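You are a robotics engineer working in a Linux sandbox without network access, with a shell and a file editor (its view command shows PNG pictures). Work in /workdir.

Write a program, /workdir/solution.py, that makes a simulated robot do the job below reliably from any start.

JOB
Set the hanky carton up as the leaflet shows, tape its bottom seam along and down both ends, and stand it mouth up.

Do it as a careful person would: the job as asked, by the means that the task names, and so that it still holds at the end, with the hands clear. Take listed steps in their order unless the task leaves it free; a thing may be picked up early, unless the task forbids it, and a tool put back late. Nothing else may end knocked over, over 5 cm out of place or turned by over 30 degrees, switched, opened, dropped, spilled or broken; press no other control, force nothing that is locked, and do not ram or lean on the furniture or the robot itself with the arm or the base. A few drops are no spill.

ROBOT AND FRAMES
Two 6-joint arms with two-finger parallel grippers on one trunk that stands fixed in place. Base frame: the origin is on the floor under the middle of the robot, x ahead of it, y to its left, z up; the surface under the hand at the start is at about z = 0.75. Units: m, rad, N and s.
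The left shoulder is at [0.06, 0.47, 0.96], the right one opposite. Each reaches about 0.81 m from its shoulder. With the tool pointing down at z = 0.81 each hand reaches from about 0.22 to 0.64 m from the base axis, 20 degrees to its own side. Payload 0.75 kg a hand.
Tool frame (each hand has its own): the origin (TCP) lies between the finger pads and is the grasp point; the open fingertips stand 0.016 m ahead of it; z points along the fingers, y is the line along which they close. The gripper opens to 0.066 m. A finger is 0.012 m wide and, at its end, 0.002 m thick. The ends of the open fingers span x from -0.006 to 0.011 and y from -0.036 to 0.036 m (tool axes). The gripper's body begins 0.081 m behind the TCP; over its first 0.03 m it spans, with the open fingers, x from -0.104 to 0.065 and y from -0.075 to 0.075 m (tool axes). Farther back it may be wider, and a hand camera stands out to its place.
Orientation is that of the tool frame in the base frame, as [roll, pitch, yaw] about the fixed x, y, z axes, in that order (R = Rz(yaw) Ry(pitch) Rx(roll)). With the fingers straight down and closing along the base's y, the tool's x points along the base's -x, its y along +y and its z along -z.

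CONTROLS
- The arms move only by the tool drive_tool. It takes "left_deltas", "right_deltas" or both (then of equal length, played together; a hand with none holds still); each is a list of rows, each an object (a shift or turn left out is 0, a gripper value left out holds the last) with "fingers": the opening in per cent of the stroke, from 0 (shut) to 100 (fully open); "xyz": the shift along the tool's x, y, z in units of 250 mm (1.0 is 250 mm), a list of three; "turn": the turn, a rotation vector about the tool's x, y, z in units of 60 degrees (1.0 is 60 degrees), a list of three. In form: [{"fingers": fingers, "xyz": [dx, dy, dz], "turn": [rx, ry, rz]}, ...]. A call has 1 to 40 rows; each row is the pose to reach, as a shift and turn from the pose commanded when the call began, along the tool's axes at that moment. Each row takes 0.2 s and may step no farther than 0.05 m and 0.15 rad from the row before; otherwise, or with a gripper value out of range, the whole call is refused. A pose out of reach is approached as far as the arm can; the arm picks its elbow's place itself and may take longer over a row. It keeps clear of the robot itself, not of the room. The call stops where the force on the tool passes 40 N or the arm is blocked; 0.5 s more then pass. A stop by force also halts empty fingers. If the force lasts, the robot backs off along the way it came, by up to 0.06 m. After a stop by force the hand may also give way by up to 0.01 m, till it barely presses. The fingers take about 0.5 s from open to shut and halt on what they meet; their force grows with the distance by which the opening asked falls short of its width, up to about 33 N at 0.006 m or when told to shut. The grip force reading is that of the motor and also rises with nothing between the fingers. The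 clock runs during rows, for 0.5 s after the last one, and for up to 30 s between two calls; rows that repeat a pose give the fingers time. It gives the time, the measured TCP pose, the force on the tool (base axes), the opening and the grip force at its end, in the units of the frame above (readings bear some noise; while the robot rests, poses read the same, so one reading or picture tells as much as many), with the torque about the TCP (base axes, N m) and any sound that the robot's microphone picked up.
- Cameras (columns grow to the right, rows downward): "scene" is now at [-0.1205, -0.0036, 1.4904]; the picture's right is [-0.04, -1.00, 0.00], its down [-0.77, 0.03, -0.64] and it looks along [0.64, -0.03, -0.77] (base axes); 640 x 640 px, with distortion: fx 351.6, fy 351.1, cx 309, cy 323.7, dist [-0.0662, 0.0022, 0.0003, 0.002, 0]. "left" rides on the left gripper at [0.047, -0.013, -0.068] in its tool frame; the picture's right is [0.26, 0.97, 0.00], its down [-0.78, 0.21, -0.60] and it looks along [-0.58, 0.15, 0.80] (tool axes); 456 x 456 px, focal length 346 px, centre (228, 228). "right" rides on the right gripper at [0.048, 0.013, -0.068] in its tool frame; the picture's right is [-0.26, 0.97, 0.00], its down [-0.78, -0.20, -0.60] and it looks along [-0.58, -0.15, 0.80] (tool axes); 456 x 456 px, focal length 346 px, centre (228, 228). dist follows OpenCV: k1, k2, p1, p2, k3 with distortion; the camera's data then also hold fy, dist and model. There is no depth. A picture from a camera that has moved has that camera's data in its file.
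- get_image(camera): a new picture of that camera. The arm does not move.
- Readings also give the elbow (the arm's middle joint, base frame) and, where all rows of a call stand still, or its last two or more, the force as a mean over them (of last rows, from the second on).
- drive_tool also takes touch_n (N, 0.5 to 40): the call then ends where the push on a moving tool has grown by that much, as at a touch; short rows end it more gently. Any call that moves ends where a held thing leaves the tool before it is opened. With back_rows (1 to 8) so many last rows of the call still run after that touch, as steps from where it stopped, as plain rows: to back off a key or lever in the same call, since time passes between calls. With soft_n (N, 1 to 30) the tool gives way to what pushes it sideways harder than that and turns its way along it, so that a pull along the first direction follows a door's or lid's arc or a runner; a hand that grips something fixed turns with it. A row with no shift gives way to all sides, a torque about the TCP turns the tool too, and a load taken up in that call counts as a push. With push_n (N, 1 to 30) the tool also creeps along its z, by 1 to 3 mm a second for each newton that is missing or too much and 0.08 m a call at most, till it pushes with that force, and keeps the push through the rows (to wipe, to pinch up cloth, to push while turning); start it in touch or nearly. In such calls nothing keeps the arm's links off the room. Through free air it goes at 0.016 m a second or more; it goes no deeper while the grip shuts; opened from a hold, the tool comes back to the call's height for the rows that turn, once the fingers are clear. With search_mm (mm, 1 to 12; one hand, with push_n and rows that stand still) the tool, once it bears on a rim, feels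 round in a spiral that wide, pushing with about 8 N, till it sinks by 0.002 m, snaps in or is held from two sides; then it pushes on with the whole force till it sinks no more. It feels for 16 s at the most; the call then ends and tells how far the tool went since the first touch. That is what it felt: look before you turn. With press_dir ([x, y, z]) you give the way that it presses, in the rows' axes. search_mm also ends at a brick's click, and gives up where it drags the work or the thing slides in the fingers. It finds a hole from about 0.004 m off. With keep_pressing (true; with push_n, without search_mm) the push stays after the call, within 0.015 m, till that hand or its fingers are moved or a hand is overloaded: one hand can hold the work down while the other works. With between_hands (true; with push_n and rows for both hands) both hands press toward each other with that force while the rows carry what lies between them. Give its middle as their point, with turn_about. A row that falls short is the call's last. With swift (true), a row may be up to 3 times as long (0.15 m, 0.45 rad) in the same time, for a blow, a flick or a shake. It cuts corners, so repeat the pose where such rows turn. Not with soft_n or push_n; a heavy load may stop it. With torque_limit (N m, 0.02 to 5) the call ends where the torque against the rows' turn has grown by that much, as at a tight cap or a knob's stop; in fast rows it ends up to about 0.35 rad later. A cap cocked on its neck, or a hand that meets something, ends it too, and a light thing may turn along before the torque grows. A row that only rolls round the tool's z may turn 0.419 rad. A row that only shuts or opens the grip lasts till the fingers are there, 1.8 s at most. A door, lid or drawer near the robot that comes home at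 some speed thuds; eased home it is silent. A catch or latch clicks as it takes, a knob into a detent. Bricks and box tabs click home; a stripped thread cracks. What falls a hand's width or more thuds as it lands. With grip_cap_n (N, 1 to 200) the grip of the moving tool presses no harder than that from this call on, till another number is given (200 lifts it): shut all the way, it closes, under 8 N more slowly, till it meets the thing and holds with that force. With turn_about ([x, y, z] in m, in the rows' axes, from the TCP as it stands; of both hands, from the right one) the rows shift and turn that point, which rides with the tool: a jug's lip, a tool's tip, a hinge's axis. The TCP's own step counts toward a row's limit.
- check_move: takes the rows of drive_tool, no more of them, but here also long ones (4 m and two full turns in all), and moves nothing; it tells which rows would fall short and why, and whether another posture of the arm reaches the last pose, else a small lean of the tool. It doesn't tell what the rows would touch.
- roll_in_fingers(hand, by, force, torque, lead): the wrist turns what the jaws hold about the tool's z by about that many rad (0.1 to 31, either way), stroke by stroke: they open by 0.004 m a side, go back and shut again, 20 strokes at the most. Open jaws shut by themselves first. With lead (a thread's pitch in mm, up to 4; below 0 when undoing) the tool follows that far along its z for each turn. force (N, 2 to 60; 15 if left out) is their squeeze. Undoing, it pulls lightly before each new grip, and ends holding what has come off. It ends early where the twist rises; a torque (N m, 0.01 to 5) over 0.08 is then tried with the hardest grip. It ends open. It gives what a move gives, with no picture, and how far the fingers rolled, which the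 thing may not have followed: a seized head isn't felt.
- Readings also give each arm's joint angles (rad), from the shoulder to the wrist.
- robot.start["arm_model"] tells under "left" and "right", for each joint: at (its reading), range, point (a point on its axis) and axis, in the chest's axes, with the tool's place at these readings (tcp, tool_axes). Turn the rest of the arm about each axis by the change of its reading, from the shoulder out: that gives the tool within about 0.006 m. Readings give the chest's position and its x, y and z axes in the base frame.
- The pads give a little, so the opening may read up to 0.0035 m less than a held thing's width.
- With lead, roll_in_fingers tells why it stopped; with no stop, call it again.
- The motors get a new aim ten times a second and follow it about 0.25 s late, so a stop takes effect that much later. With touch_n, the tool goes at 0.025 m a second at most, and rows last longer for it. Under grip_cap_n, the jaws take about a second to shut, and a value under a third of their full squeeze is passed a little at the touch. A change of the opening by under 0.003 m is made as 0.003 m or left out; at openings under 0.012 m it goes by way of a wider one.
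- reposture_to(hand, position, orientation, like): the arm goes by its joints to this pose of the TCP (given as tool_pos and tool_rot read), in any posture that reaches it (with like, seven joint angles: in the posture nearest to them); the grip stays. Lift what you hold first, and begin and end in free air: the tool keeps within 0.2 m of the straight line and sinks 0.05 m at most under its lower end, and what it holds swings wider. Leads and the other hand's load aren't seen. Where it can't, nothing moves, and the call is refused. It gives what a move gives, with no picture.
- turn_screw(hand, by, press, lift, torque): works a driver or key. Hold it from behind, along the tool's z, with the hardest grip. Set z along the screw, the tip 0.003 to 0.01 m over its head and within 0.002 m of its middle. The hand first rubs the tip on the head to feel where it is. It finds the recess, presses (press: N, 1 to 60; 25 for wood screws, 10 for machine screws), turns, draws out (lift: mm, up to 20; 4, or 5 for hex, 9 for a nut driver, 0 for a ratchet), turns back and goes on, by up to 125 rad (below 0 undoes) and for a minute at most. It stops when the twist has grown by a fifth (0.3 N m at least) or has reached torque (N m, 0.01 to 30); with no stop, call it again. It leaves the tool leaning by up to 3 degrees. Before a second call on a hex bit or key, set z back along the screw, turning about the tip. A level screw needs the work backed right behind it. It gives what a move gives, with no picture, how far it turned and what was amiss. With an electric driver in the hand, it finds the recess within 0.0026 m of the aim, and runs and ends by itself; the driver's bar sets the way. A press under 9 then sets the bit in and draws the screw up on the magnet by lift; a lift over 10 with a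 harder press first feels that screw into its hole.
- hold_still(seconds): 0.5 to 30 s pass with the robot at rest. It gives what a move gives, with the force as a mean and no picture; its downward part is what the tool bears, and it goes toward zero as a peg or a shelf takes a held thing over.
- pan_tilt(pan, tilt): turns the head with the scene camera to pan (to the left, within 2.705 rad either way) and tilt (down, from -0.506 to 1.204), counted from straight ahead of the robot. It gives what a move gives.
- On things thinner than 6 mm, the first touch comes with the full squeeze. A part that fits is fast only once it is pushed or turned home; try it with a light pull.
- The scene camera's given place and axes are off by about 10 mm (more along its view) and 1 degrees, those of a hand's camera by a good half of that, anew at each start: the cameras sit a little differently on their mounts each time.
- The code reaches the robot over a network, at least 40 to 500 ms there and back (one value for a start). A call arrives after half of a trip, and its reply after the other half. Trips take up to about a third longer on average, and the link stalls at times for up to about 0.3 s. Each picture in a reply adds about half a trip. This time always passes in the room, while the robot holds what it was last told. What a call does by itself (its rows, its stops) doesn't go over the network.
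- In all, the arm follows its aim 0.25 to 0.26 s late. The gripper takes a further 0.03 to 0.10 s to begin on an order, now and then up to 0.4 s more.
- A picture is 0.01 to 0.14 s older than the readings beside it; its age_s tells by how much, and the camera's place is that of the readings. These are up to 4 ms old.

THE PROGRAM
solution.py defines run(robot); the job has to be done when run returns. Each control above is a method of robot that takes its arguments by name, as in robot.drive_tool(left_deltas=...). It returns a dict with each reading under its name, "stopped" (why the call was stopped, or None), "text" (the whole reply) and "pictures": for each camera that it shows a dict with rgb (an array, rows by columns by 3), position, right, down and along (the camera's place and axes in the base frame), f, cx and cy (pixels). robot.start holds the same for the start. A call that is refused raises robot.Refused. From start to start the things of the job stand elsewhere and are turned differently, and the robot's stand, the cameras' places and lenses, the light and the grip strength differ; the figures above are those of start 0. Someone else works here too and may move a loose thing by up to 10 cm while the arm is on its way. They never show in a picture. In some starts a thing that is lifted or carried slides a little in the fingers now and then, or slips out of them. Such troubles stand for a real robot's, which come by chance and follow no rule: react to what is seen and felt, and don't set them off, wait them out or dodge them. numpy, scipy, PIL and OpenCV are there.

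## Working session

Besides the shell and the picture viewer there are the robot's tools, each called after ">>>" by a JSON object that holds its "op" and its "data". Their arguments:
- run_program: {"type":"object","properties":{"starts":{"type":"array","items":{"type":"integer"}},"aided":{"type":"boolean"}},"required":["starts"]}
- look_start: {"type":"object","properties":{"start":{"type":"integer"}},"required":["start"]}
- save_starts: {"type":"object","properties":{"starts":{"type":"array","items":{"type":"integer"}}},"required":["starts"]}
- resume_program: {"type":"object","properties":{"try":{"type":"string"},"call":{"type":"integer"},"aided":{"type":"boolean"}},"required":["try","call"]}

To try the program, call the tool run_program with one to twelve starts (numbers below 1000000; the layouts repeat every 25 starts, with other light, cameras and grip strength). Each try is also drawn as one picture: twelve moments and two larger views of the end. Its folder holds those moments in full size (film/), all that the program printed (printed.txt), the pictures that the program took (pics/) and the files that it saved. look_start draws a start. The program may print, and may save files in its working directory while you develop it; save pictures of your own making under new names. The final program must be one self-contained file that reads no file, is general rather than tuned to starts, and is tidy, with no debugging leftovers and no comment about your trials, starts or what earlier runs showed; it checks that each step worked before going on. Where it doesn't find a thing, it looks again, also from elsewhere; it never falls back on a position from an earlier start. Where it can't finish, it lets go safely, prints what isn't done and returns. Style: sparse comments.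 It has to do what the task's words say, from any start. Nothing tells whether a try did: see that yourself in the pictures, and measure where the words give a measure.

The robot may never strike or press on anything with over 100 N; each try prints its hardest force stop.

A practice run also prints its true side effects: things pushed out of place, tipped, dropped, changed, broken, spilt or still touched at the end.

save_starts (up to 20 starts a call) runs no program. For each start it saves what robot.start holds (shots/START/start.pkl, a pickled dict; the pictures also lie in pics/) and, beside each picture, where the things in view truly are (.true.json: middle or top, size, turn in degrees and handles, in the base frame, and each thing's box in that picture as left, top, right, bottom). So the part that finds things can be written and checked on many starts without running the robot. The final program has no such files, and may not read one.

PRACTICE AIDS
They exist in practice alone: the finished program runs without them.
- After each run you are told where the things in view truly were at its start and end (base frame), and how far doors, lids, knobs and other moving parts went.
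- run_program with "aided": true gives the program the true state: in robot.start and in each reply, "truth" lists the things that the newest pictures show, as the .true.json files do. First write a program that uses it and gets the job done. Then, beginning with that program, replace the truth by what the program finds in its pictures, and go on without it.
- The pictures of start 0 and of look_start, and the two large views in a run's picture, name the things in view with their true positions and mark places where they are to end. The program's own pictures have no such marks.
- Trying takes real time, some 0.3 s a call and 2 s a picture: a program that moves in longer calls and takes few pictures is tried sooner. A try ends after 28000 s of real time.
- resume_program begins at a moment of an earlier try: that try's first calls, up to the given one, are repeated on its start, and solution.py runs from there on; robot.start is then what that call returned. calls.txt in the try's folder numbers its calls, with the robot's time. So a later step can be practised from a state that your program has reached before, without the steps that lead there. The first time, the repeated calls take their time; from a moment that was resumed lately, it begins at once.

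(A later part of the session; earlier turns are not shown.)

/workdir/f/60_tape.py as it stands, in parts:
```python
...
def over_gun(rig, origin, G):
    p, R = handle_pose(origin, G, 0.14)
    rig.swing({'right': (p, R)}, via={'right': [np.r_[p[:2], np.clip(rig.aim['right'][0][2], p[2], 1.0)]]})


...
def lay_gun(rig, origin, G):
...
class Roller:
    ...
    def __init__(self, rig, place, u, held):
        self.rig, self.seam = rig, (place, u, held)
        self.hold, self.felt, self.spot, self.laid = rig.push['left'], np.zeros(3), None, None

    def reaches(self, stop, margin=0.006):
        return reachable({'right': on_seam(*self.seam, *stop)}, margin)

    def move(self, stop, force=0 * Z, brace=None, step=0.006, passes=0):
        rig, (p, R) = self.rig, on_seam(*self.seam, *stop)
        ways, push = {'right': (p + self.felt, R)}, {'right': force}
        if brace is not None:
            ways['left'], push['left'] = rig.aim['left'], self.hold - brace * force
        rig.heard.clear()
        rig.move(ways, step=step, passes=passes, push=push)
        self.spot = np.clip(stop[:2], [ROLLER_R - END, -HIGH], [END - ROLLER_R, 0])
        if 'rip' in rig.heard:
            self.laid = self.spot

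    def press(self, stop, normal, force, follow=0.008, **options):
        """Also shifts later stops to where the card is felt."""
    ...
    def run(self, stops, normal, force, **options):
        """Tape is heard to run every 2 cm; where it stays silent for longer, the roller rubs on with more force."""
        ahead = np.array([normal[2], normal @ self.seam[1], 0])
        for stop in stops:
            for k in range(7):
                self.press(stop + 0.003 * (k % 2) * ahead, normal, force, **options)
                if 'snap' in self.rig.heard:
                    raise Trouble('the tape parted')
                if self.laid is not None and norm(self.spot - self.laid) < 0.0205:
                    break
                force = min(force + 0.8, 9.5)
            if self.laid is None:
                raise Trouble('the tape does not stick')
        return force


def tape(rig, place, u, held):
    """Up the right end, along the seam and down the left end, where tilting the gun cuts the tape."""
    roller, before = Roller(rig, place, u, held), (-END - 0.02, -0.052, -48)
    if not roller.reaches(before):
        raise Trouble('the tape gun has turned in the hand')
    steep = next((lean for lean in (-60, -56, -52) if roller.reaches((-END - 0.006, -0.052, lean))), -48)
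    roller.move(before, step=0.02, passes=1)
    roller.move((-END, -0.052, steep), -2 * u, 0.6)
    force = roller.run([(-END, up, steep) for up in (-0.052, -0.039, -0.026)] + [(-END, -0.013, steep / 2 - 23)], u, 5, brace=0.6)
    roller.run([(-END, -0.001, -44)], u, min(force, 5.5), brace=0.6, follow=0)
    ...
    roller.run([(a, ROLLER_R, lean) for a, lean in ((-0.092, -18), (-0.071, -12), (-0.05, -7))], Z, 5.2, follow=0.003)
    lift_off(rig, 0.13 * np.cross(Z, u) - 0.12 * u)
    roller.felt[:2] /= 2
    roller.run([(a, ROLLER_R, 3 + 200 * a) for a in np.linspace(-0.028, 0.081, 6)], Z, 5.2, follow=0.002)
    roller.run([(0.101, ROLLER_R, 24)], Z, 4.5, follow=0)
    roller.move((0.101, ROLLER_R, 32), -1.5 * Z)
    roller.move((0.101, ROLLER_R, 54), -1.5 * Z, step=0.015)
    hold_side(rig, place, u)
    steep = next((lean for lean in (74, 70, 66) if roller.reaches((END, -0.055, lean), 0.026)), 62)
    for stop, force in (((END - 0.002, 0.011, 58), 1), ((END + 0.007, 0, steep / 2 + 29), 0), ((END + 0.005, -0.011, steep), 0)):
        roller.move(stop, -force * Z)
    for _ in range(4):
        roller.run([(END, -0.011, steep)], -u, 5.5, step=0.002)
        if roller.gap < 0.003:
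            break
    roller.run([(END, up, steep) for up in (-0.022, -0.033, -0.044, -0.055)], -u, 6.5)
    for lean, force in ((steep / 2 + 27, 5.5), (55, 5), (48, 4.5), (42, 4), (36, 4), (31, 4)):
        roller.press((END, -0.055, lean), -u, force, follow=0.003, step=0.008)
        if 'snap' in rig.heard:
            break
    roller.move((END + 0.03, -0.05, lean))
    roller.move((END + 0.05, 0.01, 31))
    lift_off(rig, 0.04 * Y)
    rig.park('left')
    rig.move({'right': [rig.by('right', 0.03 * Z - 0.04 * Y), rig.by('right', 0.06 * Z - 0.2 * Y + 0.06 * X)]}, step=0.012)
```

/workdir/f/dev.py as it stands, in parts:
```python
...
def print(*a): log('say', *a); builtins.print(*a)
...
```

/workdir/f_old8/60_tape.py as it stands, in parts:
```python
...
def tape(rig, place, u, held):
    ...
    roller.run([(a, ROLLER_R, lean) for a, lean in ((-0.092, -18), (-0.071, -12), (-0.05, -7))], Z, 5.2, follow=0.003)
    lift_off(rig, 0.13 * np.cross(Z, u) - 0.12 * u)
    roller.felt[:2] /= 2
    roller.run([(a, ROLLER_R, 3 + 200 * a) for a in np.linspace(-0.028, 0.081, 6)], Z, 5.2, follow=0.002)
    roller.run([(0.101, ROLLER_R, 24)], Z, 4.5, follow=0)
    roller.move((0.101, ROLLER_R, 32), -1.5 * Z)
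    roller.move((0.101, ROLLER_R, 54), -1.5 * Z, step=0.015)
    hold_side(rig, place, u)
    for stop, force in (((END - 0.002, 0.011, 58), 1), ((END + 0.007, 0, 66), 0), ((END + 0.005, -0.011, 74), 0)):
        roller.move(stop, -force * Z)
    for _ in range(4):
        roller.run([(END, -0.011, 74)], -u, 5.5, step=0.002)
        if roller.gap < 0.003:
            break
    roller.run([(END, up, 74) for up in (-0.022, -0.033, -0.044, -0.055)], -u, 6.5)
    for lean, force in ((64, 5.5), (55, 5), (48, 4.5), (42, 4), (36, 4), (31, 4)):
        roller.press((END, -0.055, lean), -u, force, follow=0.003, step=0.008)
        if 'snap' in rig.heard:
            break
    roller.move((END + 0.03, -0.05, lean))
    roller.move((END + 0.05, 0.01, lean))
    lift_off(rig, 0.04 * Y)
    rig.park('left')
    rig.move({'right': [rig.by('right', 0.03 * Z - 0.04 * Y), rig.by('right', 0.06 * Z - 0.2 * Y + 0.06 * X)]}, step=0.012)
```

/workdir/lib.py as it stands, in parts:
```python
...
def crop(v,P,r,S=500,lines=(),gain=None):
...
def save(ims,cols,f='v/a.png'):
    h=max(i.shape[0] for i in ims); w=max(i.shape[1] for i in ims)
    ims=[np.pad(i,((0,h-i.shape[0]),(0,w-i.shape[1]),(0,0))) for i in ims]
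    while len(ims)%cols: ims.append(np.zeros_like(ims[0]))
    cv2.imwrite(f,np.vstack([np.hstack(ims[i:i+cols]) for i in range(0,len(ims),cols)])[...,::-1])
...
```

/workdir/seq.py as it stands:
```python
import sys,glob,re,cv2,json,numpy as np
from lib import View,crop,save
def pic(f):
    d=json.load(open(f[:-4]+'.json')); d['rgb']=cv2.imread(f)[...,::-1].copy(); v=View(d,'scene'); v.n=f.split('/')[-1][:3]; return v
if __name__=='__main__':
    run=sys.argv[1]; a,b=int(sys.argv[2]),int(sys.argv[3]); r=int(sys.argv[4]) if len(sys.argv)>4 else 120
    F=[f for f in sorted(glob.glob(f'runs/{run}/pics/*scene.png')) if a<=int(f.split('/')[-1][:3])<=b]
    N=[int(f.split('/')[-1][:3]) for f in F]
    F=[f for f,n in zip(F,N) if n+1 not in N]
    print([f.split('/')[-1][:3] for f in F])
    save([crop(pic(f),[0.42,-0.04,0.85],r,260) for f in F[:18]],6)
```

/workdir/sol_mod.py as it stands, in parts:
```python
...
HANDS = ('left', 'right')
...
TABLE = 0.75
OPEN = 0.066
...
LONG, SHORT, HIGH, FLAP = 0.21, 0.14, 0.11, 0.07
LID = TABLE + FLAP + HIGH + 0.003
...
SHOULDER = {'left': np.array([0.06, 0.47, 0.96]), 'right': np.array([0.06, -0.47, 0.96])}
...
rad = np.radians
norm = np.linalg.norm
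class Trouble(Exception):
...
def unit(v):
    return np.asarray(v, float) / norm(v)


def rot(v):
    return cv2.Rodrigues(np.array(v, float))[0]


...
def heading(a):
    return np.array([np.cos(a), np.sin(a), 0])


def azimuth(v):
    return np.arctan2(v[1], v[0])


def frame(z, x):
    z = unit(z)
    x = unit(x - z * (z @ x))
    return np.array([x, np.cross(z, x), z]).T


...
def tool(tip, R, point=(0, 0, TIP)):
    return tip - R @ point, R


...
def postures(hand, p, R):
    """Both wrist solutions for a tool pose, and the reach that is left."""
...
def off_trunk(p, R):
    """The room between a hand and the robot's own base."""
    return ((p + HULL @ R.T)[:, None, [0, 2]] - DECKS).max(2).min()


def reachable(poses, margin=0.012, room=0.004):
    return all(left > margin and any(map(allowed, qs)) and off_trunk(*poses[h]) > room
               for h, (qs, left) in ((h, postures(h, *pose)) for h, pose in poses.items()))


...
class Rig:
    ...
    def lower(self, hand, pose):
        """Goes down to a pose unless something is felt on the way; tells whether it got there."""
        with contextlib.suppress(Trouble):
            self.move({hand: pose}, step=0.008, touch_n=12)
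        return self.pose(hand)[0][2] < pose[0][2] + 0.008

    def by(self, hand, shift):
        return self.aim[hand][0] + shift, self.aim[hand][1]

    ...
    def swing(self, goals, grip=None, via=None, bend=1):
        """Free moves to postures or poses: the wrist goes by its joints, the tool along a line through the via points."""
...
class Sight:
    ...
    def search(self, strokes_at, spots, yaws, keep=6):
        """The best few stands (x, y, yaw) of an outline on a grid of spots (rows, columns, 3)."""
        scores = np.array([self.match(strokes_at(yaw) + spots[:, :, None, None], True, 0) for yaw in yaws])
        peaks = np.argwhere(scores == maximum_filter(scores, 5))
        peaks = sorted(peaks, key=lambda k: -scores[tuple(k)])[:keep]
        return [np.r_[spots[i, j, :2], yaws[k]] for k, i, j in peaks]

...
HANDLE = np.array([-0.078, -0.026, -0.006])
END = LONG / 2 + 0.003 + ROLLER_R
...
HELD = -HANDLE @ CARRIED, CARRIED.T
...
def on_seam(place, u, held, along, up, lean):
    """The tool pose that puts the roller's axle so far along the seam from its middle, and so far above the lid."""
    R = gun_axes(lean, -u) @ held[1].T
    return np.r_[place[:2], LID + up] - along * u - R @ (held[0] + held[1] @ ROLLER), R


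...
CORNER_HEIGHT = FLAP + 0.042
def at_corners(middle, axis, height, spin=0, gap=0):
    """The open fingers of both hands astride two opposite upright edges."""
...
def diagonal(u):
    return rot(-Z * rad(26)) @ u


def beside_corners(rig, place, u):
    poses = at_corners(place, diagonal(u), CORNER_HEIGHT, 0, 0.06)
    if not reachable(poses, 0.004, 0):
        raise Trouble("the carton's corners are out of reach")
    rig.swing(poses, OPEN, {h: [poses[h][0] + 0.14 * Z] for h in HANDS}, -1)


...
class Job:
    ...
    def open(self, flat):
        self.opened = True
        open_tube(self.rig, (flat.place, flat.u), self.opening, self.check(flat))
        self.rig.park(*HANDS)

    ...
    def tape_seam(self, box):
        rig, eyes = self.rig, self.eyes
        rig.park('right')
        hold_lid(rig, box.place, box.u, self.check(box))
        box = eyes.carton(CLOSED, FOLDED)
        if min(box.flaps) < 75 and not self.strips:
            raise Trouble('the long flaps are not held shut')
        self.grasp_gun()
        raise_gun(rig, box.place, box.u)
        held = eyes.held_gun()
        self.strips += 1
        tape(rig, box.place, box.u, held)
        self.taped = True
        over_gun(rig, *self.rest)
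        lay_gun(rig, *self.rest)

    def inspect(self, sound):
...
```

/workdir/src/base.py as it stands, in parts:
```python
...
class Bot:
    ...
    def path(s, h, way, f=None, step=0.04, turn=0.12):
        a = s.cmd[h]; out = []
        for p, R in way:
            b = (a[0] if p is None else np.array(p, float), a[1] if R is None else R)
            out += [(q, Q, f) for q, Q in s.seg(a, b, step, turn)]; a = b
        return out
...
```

View /workdir/v/a.png

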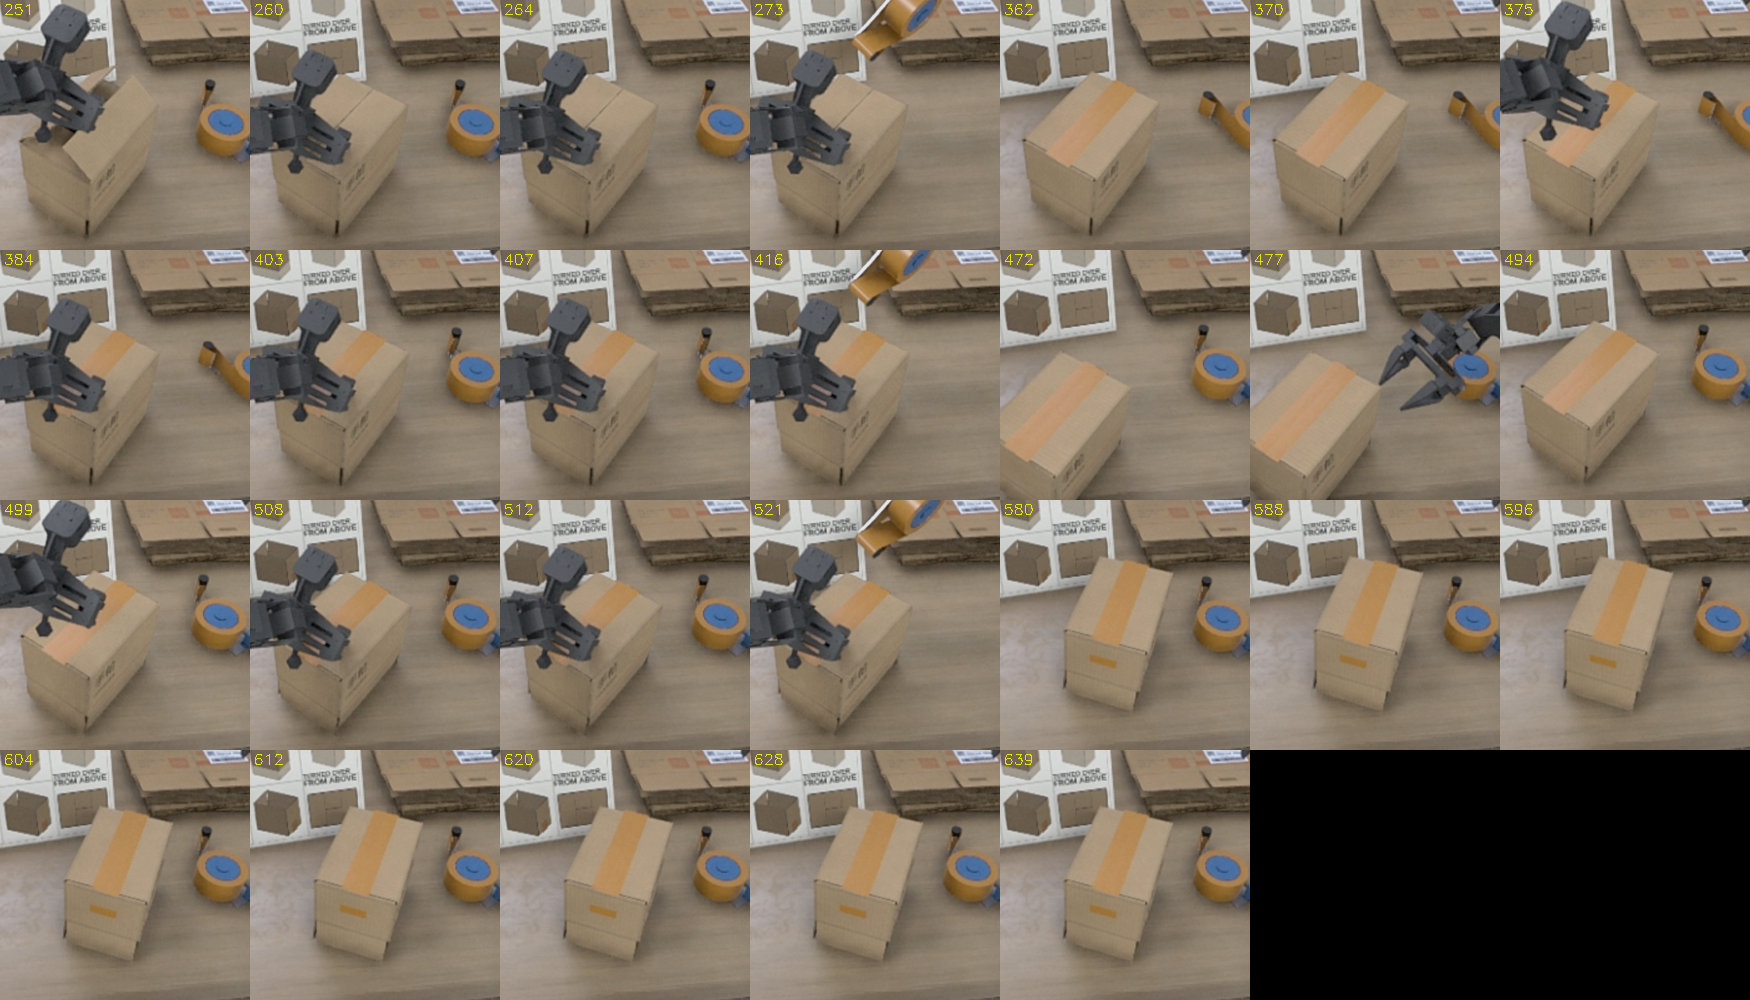

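```bash
cd /workdir && cat > t34.py <<'E'
import glob,re,pickle,numpy as np
from sol_mod import *
for d in sorted(glob.glob('runs/080*')+glob.glob('runs/086*')+glob.glob('runs/092*')):
    try: L=open(d+'/log.txt').read()
    except Exception: continue
    if '-- hold_side' not in L: continue
    held=re.findall(r'held \[.*?\] \[(.*?)\]',L)[-1].split()[1]
    seg=L.split('-- hold_side')[-1].split('-- lay_gun')[0]
    rows=[l for l in seg.split('\n') if ' m r[' in l and ' p' in l]
    P=[float(re.search(r' p([\d.]+)',l).group(1)) for l in rows]
    k=[i for i,l in enumerate(rows) if 'snap' in l]
    last=max(i for i,p in enumerate(P) if p>=6.4)
    print(d[5:],'turn',held,'snap at',[(64,55,48,42,36,31,0,0,0)[min(i-last-1,8)] if i>last else 'early' for i in k])
E
cat f/[0-8]*.py > sol_mod.py; python3 t34.py | tail -30; python3 - <<'E'
import re
L=open('/workdir/runs/092_start122/log.txt').read()
print(L.split('-- hold_side')[-1].split('-- lay_gun')[0][:2600])
E
```

```text
299 637s sw l[399 -56 977] e[0 0 -0] F[-4 3 -1] w0 W=89 [343 -153 875] -43/90
300 639s m l[399 -57 946] e[-0 -1 -3] F[-2 0 11] W=89 [343 -153 875] -43/90
301 640s m l[399 -58 946] e[0 -1 -3] F[3 -3 15] W=89 [343 -153 875] -43/90
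302 641s m r[205 78 1070] e[-1 -0 1] F[0 -7 -6] p1.0 w21.9 T0.36  W=89 [343 -153 875] -43/90
303 643s m r[187 96 1041] e[-0 0 4] F[1 -7 -5] p0.0 w21.9 T0.40  W=89 [343 -153 875] -43/90
304 645s m r[180 103 1007] e[1 -0 3] F[2 -8 -5] p0.0 w21.9 T0.34  W=89 [343 -153 875] -43/90
305 646s m r[180 101 998] e[-3 1 -6] F[-5 13 -5] p5.5 w21.9 T0.66 rip W=89 [343 -153 875] -43/90
306 647s m r[183 103 998] e[2 1 5] F[-2 -6 -4] p6.5 w21.9 T0.49  W=89 [343 -153 875] -43/90
307 648s m r[183 102 976] e[1 1 -6] F[-4 7 -3] p6.5 w22.0 T0.59 rip W=89 [343 -153 875] -43/90
308 649s m r[182 101 967] e[1 0 -4] F[-4 9 -3] p6.5 w22.0 T0.65  W=89 [343 -153 875] -43/90
309 650s m r[183 101 965] e[1 0 5] F[-3 3 -3] p6.5 w22.0 T0.54  W=89 [343 -153 875] -43/90
310 651s m r[183 100 958] e[1 -1 1] F[-4 5 -2] p7.3 w22.0 T0.63  W=89 [343 -153 875] -43/90
311 652s m r[183 100 957] e[0 -0 -3] F[-6 11 -4] p8.1 w22.0 T0.64  W=89 [343 -153 875] -43/90
312 653s m r[183 100 953] e[0 -0 -4] F[-5 8 -6] p8.9 w22.1 T0.67  W=89 [343 -153 875] -43/90
313 653s m r[184 99 956] e[1 -1 -4] F[-4 7 -6] p9.5 w22.3 T0.87  W=89 [343 -153 875] -43/90
314 654s m r[185 98 957] e[1 -1 -0] F[-6 13 -6] p9.5 w22.3 T0.81  W=89 [343 -153 875] -43/90
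315 655s m r[186 97 960] e[1 -1 -0] F[-6 13 -6] p9.5 w22.6 T0.79  W=90 [343 -153 875] -43/90
316 657s m r[199 84 987] e[1 -2 -1] F[-4 11 -4] p5.5 w22.6 T0.61  W=89 [343 -153 875] -43/90
317 658s m r[215 70 1010] e[1 -2 -0] F[-3 10 -5] p5.0 w22.6 T0.61  W=89 [343 -153 875] -43/90
318 660s m r[228 57 1026] e[1 -2 1] F[-2 10 -5] p4.5 w22.6 T0.55  W=89 [343 -153 875] -43/90
  !! 319 drive_tool heard: snap
319 661s m r[239 46 1038] e[-1 -0 1] F[-1 8 -4] p4.0 w22.6 T0.47 snap W=89 [343 -153 875] -43/90
320 663s m r[216 67 1045] e[-2 -0 4] F[0 -5 -6] p0.0 w22.6 T0.29  W=89 [343 -153 875] -43/90
321 666s m r[202 81 1104] e[-1 -0 3] F[1 -8 -7] p0.0 w22.6 T0.33  W=89 [343 -153 875] -43/90
322 666s m l[399 -56 946] e[-0 1 -3] F[2 -2 2] W=89 [343 -153 875] -43/90
323 668s m l[402 -16 996] e[3 0 -3] F[4 -4 -1] W=89 [343 -153 875] -43/90
324 672s sw l[432 356 1130] e[-2 2 2] F[1 -1 -1] w0 W=89 [343 -153 875] -43/90
325 676s m r[261 -120 1165] e[-2 -1 4] F[1 4 -2] p0.0 w22.6 T0.20  W=89 [343 -153 875] -43/90
326 684s sw r[424 -459 916] e[0 2 3] F[1 -0 -2] p0.0 w22.1 T0.37  W=89 [357 -152 875] -38/90
Traceback (most recent call last):
  File "/workdir/t34.py", line 12, in <module>
    last=max(i for i,p in enumerate(P) if p>=6.4)
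ValueError: max() iterable argument is empty
```

```bash
cd /workdir && cat > t35.py <<'E'
from sol_mod import *
np.set_printoptions(precision=2,suppress=True,linewidth=200)
def m(h,pose): return postures(h,*pose)[1]*1000
for edge in (0.22,0.32):
 for r,off in ((0.502,89),(0.49,89),(0.48,89),(0.47,89),(0.48,87),(0.47,87)):
    b=np.arccos((max(0.395,edge+0.1)-0.06)/r); place=np.r_[0.06,-0.47,TABLE]+r*heading(b); u=heading(b-rad(off)); v=np.cross(Z,u)
    Rg=HELD[1]@rot(Y*rad(22)); held=(-Rg@HANDLE,Rg)
    R=frame(u*np.cos(rad(42))-Z*np.sin(rad(42)),-Z); lid=tool(np.r_[(place-0.035*u)[:2],LID]+0.075*Z,R)
    R=frame(rot(Z*rad(30))@-v-Z*np.tan(rad(34)),-Z); side=tool(np.r_[(place-0.015*u+0.03*v)[:2],LID]+0.035*Z,R)
    R=rot(u*rad(-4))@frame(-Z*np.cos(rad(43))+u*np.sin(rad(43)),-u); back=(place-0.04*u+(SHORT/2+0.005)*v+(2*FLAP+HIGH-0.022)*Z,R)
    ah=unit(u-0.4*v); fl=tool(place+v*0.03+Z*0.2,frame(ah*np.cos(rad(50))-Z*np.sin(rad(50)),-Z))
    C=at_corners(place,diagonal(u),CORNER_HEIGHT,0,0); C6=at_corners(place,diagonal(u),CORNER_HEIGHT,0,0.06)
    print(edge,r,off,place[:2],f'{np.degrees(azimuth(u)):.0f}','far %.0f near %.0f %.0f|'%tuple(m('right',on_seam(place,u,held,*s)) for s in ((-END-0.006,-0.052,-60),(END+0.005,-0.011,74),(END,-0.055,74))),
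      'left: lid %.0f side %.0f back %.0f fold %.0f corner %.0f deck %.0f'%(m('left',lid),m('left',side),m('left',back),m('left',fl),m('left',C['left']),1000*off_trunk(*C6['left'])),'right corner %.0f'%m('right',C6['right']),reachable(C6,0.004,0))
place=np.array([0.445,-0.152,TABLE]); u=heading(rad(-24)); C6=at_corners(place,diagonal(u),CORNER_HEIGHT,0,0.06)
for h in HANDS: print(h,m(h,C6[h]),postures(h,*C6[h])[0],off_trunk(*C6[h]))
E
python3 t35.py
```

```text
0.22 0.502 89 [ 0.4 -0.1] -41 far 13 near 19 27| left: lid 92 side 70 back 114 fold 72 corner 240 deck 55 right corner 129 True
0.22 0.49 89 [ 0.4  -0.11] -42 far 21 near 26 35| left: lid 80 side 56 back 100 fold 58 corner 225 deck 56 right corner 138 True
0.22 0.48 89 [ 0.4  -0.13] -43 far 27 near 33 41| left: lid 69 side 43 back 88 fold 46 corner 212 deck 56 right corner 145 True
0.22 0.47 89 [ 0.4  -0.14] -44 far 33 near 39 48| left: lid 59 side 29 back 76 fold 34 corner 199 deck 57 right corner 152 True
0.22 0.48 87 [ 0.4  -0.13] -41 far 14 near 45 54| left: lid 67 side 49 back 90 fold 48 corner 215 deck 55 right corner 133 True
0.22 0.47 87 [ 0.4  -0.14] -42 far 21 near 51 61| left: lid 56 side 35 back 78 fold 35 corner 202 deck 56 right corner 140 True
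0.32 0.502 89 [ 0.42 -0.12] -45 far 13 near 19 27| left: lid 67 side 24 back 79 fold 36 corner 199 deck 76 right corner 129 True
0.32 0.49 89 [ 0.42 -0.14] -46 far 21 near 26 35| left: lid 54 side 8 back 64 fold 20 corner 183 deck 82 right corner 138 True
0.32 0.48 89 [ 0.42 -0.15] -48 far 27 near 33 41| left: lid 42 side -6 back 51 fold 7 corner 169 deck 86 right corner 145 True
0.32 0.47 89 [ 0.42 -0.17] -49 far 33 near 39 48| left: lid 30 side -22 back 37 fold -6 corner 154 deck 86 right corner 152 True
0.32 0.48 87 [ 0.42 -0.15] -46 far 14 near 45 54| left: lid 40 side -0 back 53 fold 9 corner 173 deck 79 right corner 133 True
0.32 0.47 87 [ 0.42 -0.17] -47 far 21 near 51 61| left: lid 29 side -15 back 39 fold -4 corner 158 deck 85 right corner 140 True
left 223.29002078056004 [[ 1.15  0.5   1.97 -2.58  0.48  2.76]
 [ 1.15  0.5   1.97  0.56 -0.48 -0.38]] 0.04763965923474148
right -9.534720026241118 [[ 0.07  1.37  0.2   1.01  2.12 -1.89]
 [ 0.07  1.37  0.2  -2.13 -2.12  1.25]] 0.3166427158270221
```

```bash
cd /workdir && sed -i 's/    last=max(i for i,p in enumerate(P) if p>=6.4)/    if not any(p>=6.4 for p in P): continue\n    last=max(i for i,p in enumerate(P) if p>=6.4)/' t34.py && python3 t34.py | tail -30; python3 - <<'E'
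import glob
# drive calls in each taping block of the unaided runs
for d in sorted(glob.glob('/workdir/runs/10[089]_*')+glob.glob('/workdir/runs/111_*')):
    L=[l.split() for l in open(d+'/calls.txt') if l[0].isdigit()]; out=[]; n=0
    for l in L:
        if l[3]=='drive_tool': n+=1
        else:
            if n>=36: out.append(n)
            n=0
    print(d[-13:-10],d[-4:],out,end=' | ')
E
awk '$1>=285 && $1<=332 {printf "%s:%.1f ",$1,$2-t} {t=$2}' runs/111_start1022/calls.txt; echo; awk '$1>=415 && $1<=436 {printf "%s:%.1f ",$1,$2-t} {t=$2}' runs/111_start1022/calls.txt; echo;  awk '$1>=519 && $1<=542 {printf "%s:%.1f ",$1,$2-t} {t=$2}' runs/111_start1022/calls.txt
```

```text
086_start106 turn 19.5 snap at [42]
092_start120 turn 0.3 snap at [42]
092_start121 turn 24. snap at [42]
092_start122 turn 20.5 snap at [42]
092_start123 turn -1.1 snap at [42]
092_start124 turn 1.3 snap at [42]
092_start127 turn -1.9 snap at [42]
092_start130 turn 0.6 snap at [42]
092_start132 turn 18. snap at [42]
092_start140 turn 17.6 snap at [42]
092_start142 turn 19.9 snap at [42]
100 1000 [52] | 100 1001 [54] | 100 1002 [52] | 100 1003 [] | 100 1004 [54] | 100 1005 [] | 100 1006 [] | 100 1007 [49] | 100 1008 [40, 57] | 100 1009 [54] | 108 1010 [56] | 108 1011 [53] | 108 1012 [51] | 108 1013 [55] | 109 1014 [53] | 109 1015 [51, 53] | 109 1016 [55] | 109 1017 [53] | 109 1018 [52] | 109 1019 [53] | 111 1020 [45] | 111 1021 [53] | 111 1022 [79, 38, 41] | 111 1023 [50] | 111 1024 [55] | 111 1025 [46] | 111 1028 [54] | 111 1030 [62] | 111 1031 [52] | 111 1033 [56] | 285:1.6 286:1.8 287:1.5 288:1.3 289:1.0 290:0.9 291:1.1 292:1.0 293:0.9 294:0.9 295:0.9 296:1.0 297:0.9 298:0.9 299:0.8 300:0.9 301:0.9 302:0.8 303:1.1 304:0.9 305:0.8 306:0.9 307:0.9 308:0.8 309:0.9 310:1.1 311:0.9 312:0.8 313:0.9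 314:0.9 315:0.9 316:1.0 317:1.3 318:1.2 319:1.3 320:1.3 321:1.2 322:1.1 323:1.9 324:2.8 325:0.9 326:1.5 327:3.8 328:4.6 329:6.2 330:1.4 331:1.9 332:4.9 
415:2.2 416:0.9 417:0.8 418:0.9 419:0.9 420:0.8 421:0.9 422:0.9 423:2.6 424:2.1 425:0.9 426:0.9 427:2.0 428:0.9 429:1.7 430:2.2 431:0.9 432:1.0 433:6.8 434:1.8 435:1.0 436:2.4 
519:1.9 520:1.8 521:1.7 522:3.3 523:1.2 524:0.9 525:1.7 526:1.7 527:1.5 528:1.2 529:1.5 530:1.1 531:1.2 532:1.1 533:0.9 534:2.1 535:0.9 536:1.6 537:3.8 538:0.9 539:4.3 540:8.1 541:1.6 542:1.0 
```

```bash
cd /workdir && p(){ awk -v a=$2 -v b=$3 '$1>=a && $1<=b {printf "%.1f%s ",$2-t,($4=="drive_tool"?"":"*")} {t=$2}' runs/$1/calls.txt; echo; echo; }; p 111_start1022 254 290; p 111_start1022 393 432; p 111_start1022 497 539; python3 - <<'E'
for d in ('111_start1021','111_start1033','111_start1030','109_start1015'):
    L=[l.split() for l in open('/workdir/runs/'+d+'/calls.txt') if l[0].isdigit()]; blk=[]; t=0
    for l in L:
        if l[3]=='drive_tool': blk.append(float(l[1])-t)
        else:
            if len(blk)>=36: print(d,' '.join(f'{x:.1f}' for x in blk),'\n'); break
            blk=[]
        t=float(l[1])
E
python3 - <<'E'
import sys; sys.path.insert(0,'/workdir')
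import numpy as np
from seq import pic
from lib import crop,save
R='/workdir/runs/111_start1022/pics/'
T=[crop(pic(R+f'{n}_scene.png'),c,40,440) for n,c in ((362,[0.32,-0.03,0.92]),(472,[0.27,0.01,0.92]),(494,[0.32,-0.03,0.92]),(580,[0.35,-0.11,0.91]))]
save([np.clip(t*(210/np.percentile(t,98)),0,255).astype(np.uint8) for t in T],4)
E
```

```text
3.5 0.9 1.9 1.0 1.2 1.3 0.9 1.9 2.1 0.8 0.9 1.8 2.1 2.1 1.2 2.1 2.1 0.9 2.7 1.8 1.9 2.1 2.1 2.1 1.8 1.9 1.7 1.7 3.3 1.3 1.0 1.6 1.8 1.5 1.3 1.0 0.9 

3.4 0.8 2.2 0.9 1.3 1.3 0.9 1.9 2.1 1.0 0.9 1.7 2.1 2.1 1.2 2.1 0.9 0.9 0.8 0.9 0.9 0.8 2.2 0.9 0.8 0.9 0.9 0.8 0.9 0.9 2.6 2.1 0.9 0.9 2.0 0.9 1.7 2.2 0.9* 1.0 

4.1 0.9 1.8 0.9 1.3 1.3 1.9 2.0 1.7 2.1 2.1 1.3 2.1 2.0 0.9 2.7 2.0 1.9 1.9 2.2 1.8 1.9 1.9 1.8 1.7 3.3 1.2 0.9 1.7 1.7 1.5 1.2 1.5 1.1 1.2 1.1 0.9 2.1 0.9 1.6 3.8 0.9* 4.3 

111_start1021 4.0 1.0 1.8 0.8 1.4 1.2 1.9 2.1 1.7 2.1 1.8 1.4 2.0 2.1 0.8 2.7 1.8 1.9 1.8 1.9 1.8 1.8 1.9 1.7 1.7 3.2 1.4 0.9 1.7 2.0 1.8 1.4 1.0 1.0 1.1 1.0 1.6 1.5 1.2 1.3 1.6 3.2 0.9 1.4 3.9 4.7 5.0 2.0 0.9 2.2 1.7 2.2 5.9 

111_start1033 4.2 0.9 1.9 1.0 1.3 1.4 1.0 0.9 2.0 2.2 1.7 2.2 2.2 1.3 2.2 2.1 0.9 2.8 2.1 2.0 1.9 1.9 2.0 1.9 1.9 1.8 1.9 3.6 1.4 1.1 1.7 1.5 1.4 1.3 1.1 1.2 0.9 1.1 1.1 1.2 1.3 1.3 1.4 2.0 3.4 1.0 1.5 3.9 4.7 4.9 1.7 1.0 2.3 1.3 2.4 6.1 

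111_start1030 4.2 1.0 2.0 1.0 1.4 1.4 0.9 2.0 2.4 1.8 2.2 2.2 1.3 2.2 2.3 1.0 2.8 2.2 2.1 2.2 2.2 2.1 2.2 2.0 1.8 1.9 3.2 1.5 1.7 1.6 1.4 1.4 1.1 1.0 1.2 1.1 1.3 0.9 1.0 1.2 0.9 1.0 1.0 1.2 1.1 1.4 1.4 1.3 1.6 2.1 2.9 1.0 1.6 3.9 4.7 7.5 1.8 1.0 2.5 1.3 2.3 5.9 

109_start1015 3.7 1.0 2.0 1.2 1.4 1.4 1.0 2.0 2.4 1.8 2.2 2.1 1.4 2.3 2.2 1.0 2.8 2.2 2.1 2.0 2.0 2.1 2.1 2.0 1.8 1.8 3.3 1.4 1.8 1.6 1.5 1.4 1.2 1.2 1.2 1.2 1.2 1.2 1.4 1.5 2.1 3.0 0.9 1.6 4.0 1.9 1.5 2.4 1.0 2.0 1.5 
```

View /workdir/v/a.png

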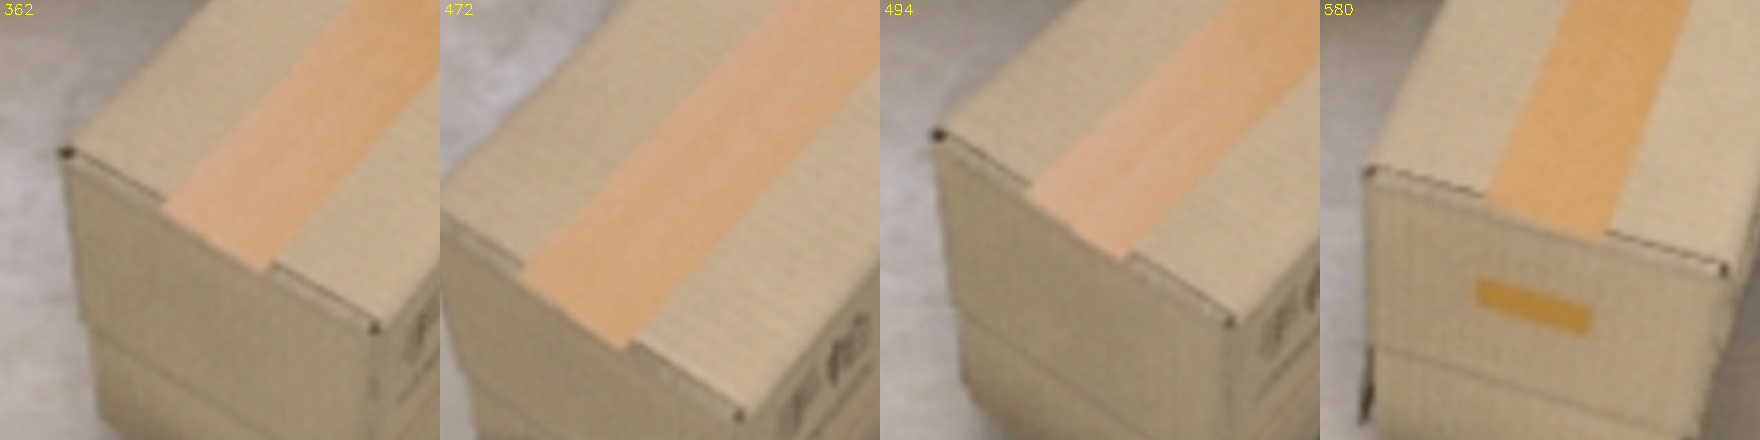

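```bash
cd /workdir && python3 - <<'E'
p='f/60_tape.py'; s=open(p).read()
def sub(a,b):
    global s
    assert s.count(a)==1,a
    s=s.replace(a,b)
sub("""        self.hold, self.felt, self.spot, self.laid = rig.push['left'], np.zeros(3), None, None
""","""        self.hold, self.felt, self.spot, self.laid, self.cut = rig.push['left'], np.zeros(3), None, None, False
""")
sub("""        if 'rip' in rig.heard:
            self.laid = self.spot
""","""        self.cut |= 'snap' in rig.heard
        if 'rip' in rig.heard:
            self.laid = self.spot
""")
sub("""                if 'snap' in self.rig.heard:
                    raise Trouble('the tape parted')
                if self.laid is not None and norm(self.spot - self.laid) < 0.0205:
""","""                if self.cut or self.laid is not None and norm(self.spot - self.laid) < 0.0205:
""")
sub('''    """Up the right end, along the seam and down the left end, where tilting the gun cuts the tape."""''',
    '''    """Up the right end, along the seam and down the left end, where tilting the gun cuts the tape. Tells whether it is one strip."""''')
old=s[s.index("    steep = next((lean for lean in (74, 70, 66)"):s.index("        roller.press((END, -0.055, lean), -u, force, follow")]
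sub(old,"""    for stop, force in (((END - 0.002, 0.011, 58), 1), ((END + 0.007, 0, 66), 0), ((END + 0.005, -0.011, 74), 0)):
        roller.move(stop, -force * Z)
    for _ in range(4):
        roller.run([(END, -0.011, 74)], -u, 5.5, step=0.002)
        if roller.gap < 0.003:
            break
    steep = next((lean for lean in (74, 70, 66) if roller.reaches((END, -0.055, lean), 0.026)), 64)
    roller.run([(END, -0.022, 74), (END, -0.033, steep / 2 + 37), (END, -0.044, steep), (END, -0.055, steep)], -u, 6.5)
    whole = not roller.cut
    for lean, force in ((steep / 2 + 27, 5.5), (55, 5), (48, 4.5), (42, 4), (36, 4), (31, 4)):
""")
s=s.rstrip('\n')+"\n    return whole\n"
open(p,'w').write(s)

p='f/80_job.py'; s=open(p).read()
sub("""        tape(rig, box.place, box.u, held)
        self.taped = True
        over_gun(rig, *self.rest)
        lay_gun(rig, *self.rest)
""","""        self.taped = tape(rig, box.place, box.u, held)
        over_gun(rig, *self.rest)
        lay_gun(rig, *self.rest)
        if not self.taped:
            raise Trouble('the tape parted')
""")
sub("""            with contextlib.suppress(Trouble):
                rig.move({'right': rig.by('right', 0.05 * Z + 0.07 * unit(SHOULDER['right'] - rig.aim['right'][0]))}, step=0.012)
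""","""            p = rig.aim['right'][0]
            rise, inward = np.clip(1.08 - p[2], 0.04, 0.11) * Z, unit(SHOULDER['right'] - p)
            with contextlib.suppress(Trouble):
                rig.move({'right': [rig.by('right', rise + reach * inward) for reach in (0.03, 0.07)]}, step=0.008)
""")
open(p,'w').write(s)

p='f/70_flip.py'; s=open(p).read()
sub("""    poses = at_corners(place, diagonal(u), CORNER_HEIGHT, 0, 0.06)
    if not reachable(poses, 0.004, 0):
        raise Trouble("the carton's corners are out of reach")
    rig.swing(poses, OPEN, {h: [poses[h][0] + 0.14 * Z] for h in HANDS}, -1)
""","""    for gap in (0.06, 0.038):
        poses = at_corners(place, diagonal(u), CORNER_HEIGHT, 0, gap)
        if reachable(poses, 0.004, 0):
            return rig.swing(poses, OPEN, {h: [poses[h][0] + 0.14 * Z] for h in HANDS}, -1)
    raise Trouble("the carton's corners are out of reach")
""")
open(p,'w').write(s)
E
diff -r f_old10 f | grep -c '^[<>]'; cat f/[0-8]*.py > sol_mod.py; python3 - <<'E'
import sys; sys.path.insert(0,'/workdir')
from sol_mod import *
np.set_printoptions(precision=2,suppress=True)
for place,a in (((0.445,-0.152),-24),((0.41,-0.11),-20),((0.46,-0.1),-41)):
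  for gap in (0.06,0.038):
    C=at_corners(np.r_[place,TABLE],diagonal(heading(rad(a))),CORNER_HEIGHT,0,gap); print(place,a,gap,reachable(C,0.004,0),postures('right',*C['right'])[0][1],round(postures('right',*C['right'])[1]*1000))
E
grep -n -B2 -A2 "see held" runs/092_start122/log.txt | cut -c1-150; cat m/k.py | head -30
```

```text
37
(0.445, -0.152) -24 0.06 False [ 0.07  1.37  0.2  -2.13 -2.12  1.25] -10
(0.445, -0.152) -24 0.038 False [ 0.1   1.27  0.4  -2.17 -2.04  1.18] 3
(0.41, -0.11) -20 0.06 False [ 0.17  1.37  0.2  -2.12 -2.09  1.27] 0
(0.41, -0.11) -20 0.038 False [ 0.2   1.18  0.59 -2.19 -1.96  1.11] 12
(0.46, -0.1) -41 0.06 True [ 0.08  0.91  1.13 -2.13 -1.62  1.01] 65
(0.46, -0.1) -41 0.038 True [ 0.12  0.89  1.18 -2.12 -1.57  1.  ] 72
196-268 581s m r[425 -456 916] e[0 3 3] F[1 -0 -7] p0.0 w21.9 T0.27  W=89 [343 -153 875] -43/90
197-269 587s sw r[596 -291 1098] e[-0 -1 4] F[-3 0 -5] p0.0 w21.9 T0.25  W=89 [343 -153 875] -43/90
198:272 587s see held [1 0 1] [-1.5 20.5  0.7] (2s)
199--- tape
200-274 592s m r[610 -301 981] e[0 -1 2] F[-2 0 -3] p0.0 w21.9 T0.14  W=89 [343 -153 875] -43/90
class Dropped(Exception): pass
def gt(tag):
    RIG[0].look('scene'); t=TRUTH['blue tape gun']; log('say',tag,mm(t['centre']),t['yaw'],t['tilt'],mm(t['handles'][0]))
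def drop(j,frac):
    rig=j.rig; rig.move({'right': rig.by('right', 0.14 * Z)}, step=0.02); d=rig.drive
    def cut(paths,grip=None,**k):
        d({h:p[:max(1,int(len(p)*frac))] for h,p in paths.items()}); raise Dropped
    rig.drive=cut; place,u=j.carton.place,j.carton.u
    pose = on_seam(place, u, HELD, -END - 0.03, 0.03, -35)
    try: rig.swing({'right': pose}, via={'right': [pose[0] + 0.04 * u - 0.03 * np.cross(Z, u)]})
    except Dropped: pass
    finally: del rig.drive
    rig.load['right']=EMPTY; rig.grip('right',OPEN); rig.wait(1); withdraw(rig,'right'); gt('landed')
def main(robot):
    j=resumed(robot); rig=j.rig; rig.park(*HANDS); j.carton=j.eyes.carton(FOLDED); j.spare=np.array([j.front + 0.2, -0.45, GUN_HEIGHT]), rot(Z * rad(20))
    for frac in FRACS:
        for k in range(3):
            try: j.grasp_gun(); break
            except Trouble as e: log('say trouble',e); j.recover()
        else: return
        if frac:
            try: drop(j,frac)
            except Trouble as e: log('say trouble',e); j.recover()
FRACS=(0.45,0.75,0.3,0.85,0.55,0.95,0)
```

```bash
cd /workdir && cat f_old10/[0-8]*.py | diff - solution.py >/dev/null && echo same_as_f_old10; diff solution.py runs/111_start1020/solution.py >/dev/null && echo same_as_run111; wc solution.py; ls f f_old10; diff -r f f_old10 | head -200
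```

```text
same_as_f_old10
same_as_run111
 1668 10563 80051 solution.py
f:
00_head.py
10_rig.py
20_sight.py
30_eyes.py
50_open.py
55_fold.py
60_tape.py
70_flip.py
80_job.py
dev.py

f_old10:
00_head.py
10_rig.py
20_sight.py
30_eyes.py
50_open.py
55_fold.py
60_tape.py
70_flip.py
80_job.py
dev.py
diff -r f/60_tape.py f_old10/60_tape.py
186c186
<         self.hold, self.felt, self.spot, self.laid, self.cut = rig.push['left'], np.zeros(3), None, None, False
---
>         self.hold, self.felt, self.spot, self.laid = rig.push['left'], np.zeros(3), None, None
199d198
<         self.cut |= 'snap' in rig.heard
218c217,219
<                 if self.cut or self.laid is not None and norm(self.spot - self.laid) < 0.0205:
---
>                 if 'snap' in self.rig.heard:
>                     raise Trouble('the tape parted')
>                 if self.laid is not None and norm(self.spot - self.laid) < 0.0205:
227c228
<     """Up the right end, along the seam and down the left end, where tilting the gun cuts the tape. Tells whether it is one strip."""
---
>     """Up the right end, along the seam and down the left end, where tilting the gun cuts the tape."""
247c248,249
<     for stop, force in (((END - 0.002, 0.011, 58), 1), ((END + 0.007, 0, 66), 0), ((END + 0.005, -0.011, 74), 0)):
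---
>     steep = next((lean for lean in (74, 70, 66) if roller.reaches((END, -0.055, lean), 0.026)), 62)
>     for stop, force in (((END - 0.002, 0.011, 58), 1), ((END + 0.007, 0, steep / 2 + 29), 0), ((END + 0.005, -0.011, steep), 0)):
250c252
<         roller.run([(END, -0.011, 74)], -u, 5.5, step=0.002)
---
>         roller.run([(END, -0.011, steep)], -u, 5.5, step=0.002)
253,255c255
<     steep = next((lean for lean in (74, 70, 66) if roller.reaches((END, -0.055, lean), 0.026)), 64)
<     roller.run([(END, -0.022, 74), (END, -0.033, steep / 2 + 37), (END, -0.044, steep), (END, -0.055, steep)], -u, 6.5)
<     whole = not roller.cut
---
>     roller.run([(END, up, steep) for up in (-0.022, -0.033, -0.044, -0.055)], -u, 6.5)
265d264
<     return whole
diff -r f/70_flip.py f_old10/70_flip.py
22,26c22,25
<     for gap in (0.06, 0.038):
<         poses = at_corners(place, diagonal(u), CORNER_HEIGHT, 0, gap)
<         if reachable(poses, 0.004, 0):
<             return rig.swing(poses, OPEN, {h: [poses[h][0] + 0.14 * Z] for h in HANDS}, -1)
<     raise Trouble("the carton's corners are out of reach")
---
>     poses = at_corners(place, diagonal(u), CORNER_HEIGHT, 0, 0.06)
>     if not reachable(poses, 0.004, 0):
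>         raise Trouble("the carton's corners are out of reach")
>     rig.swing(poses, OPEN, {h: [poses[h][0] + 0.14 * Z] for h in HANDS}, -1)
diff -r f/80_job.py f_old10/80_job.py
144c144,145
<         self.taped = tape(rig, box.place, box.u, held)
---
>         tape(rig, box.place, box.u, held)
>         self.taped = True
147,148d147
<         if not self.taped:
<             raise Trouble('the tape parted')
194,195d192
<             p = rig.aim['right'][0]
<             rise, inward = np.clip(1.08 - p[2], 0.04, 0.11) * Z, unit(SHOULDER['right'] - p)
197c194
<                 rig.move({'right': [rig.by('right', rise + reach * inward) for reach in (0.03, 0.07)]}, step=0.008)
---
>                 rig.move({'right': rig.by('right', 0.05 * Z + 0.07 * unit(SHOULDER['right'] - rig.aim['right'][0]))}, step=0.012)
```

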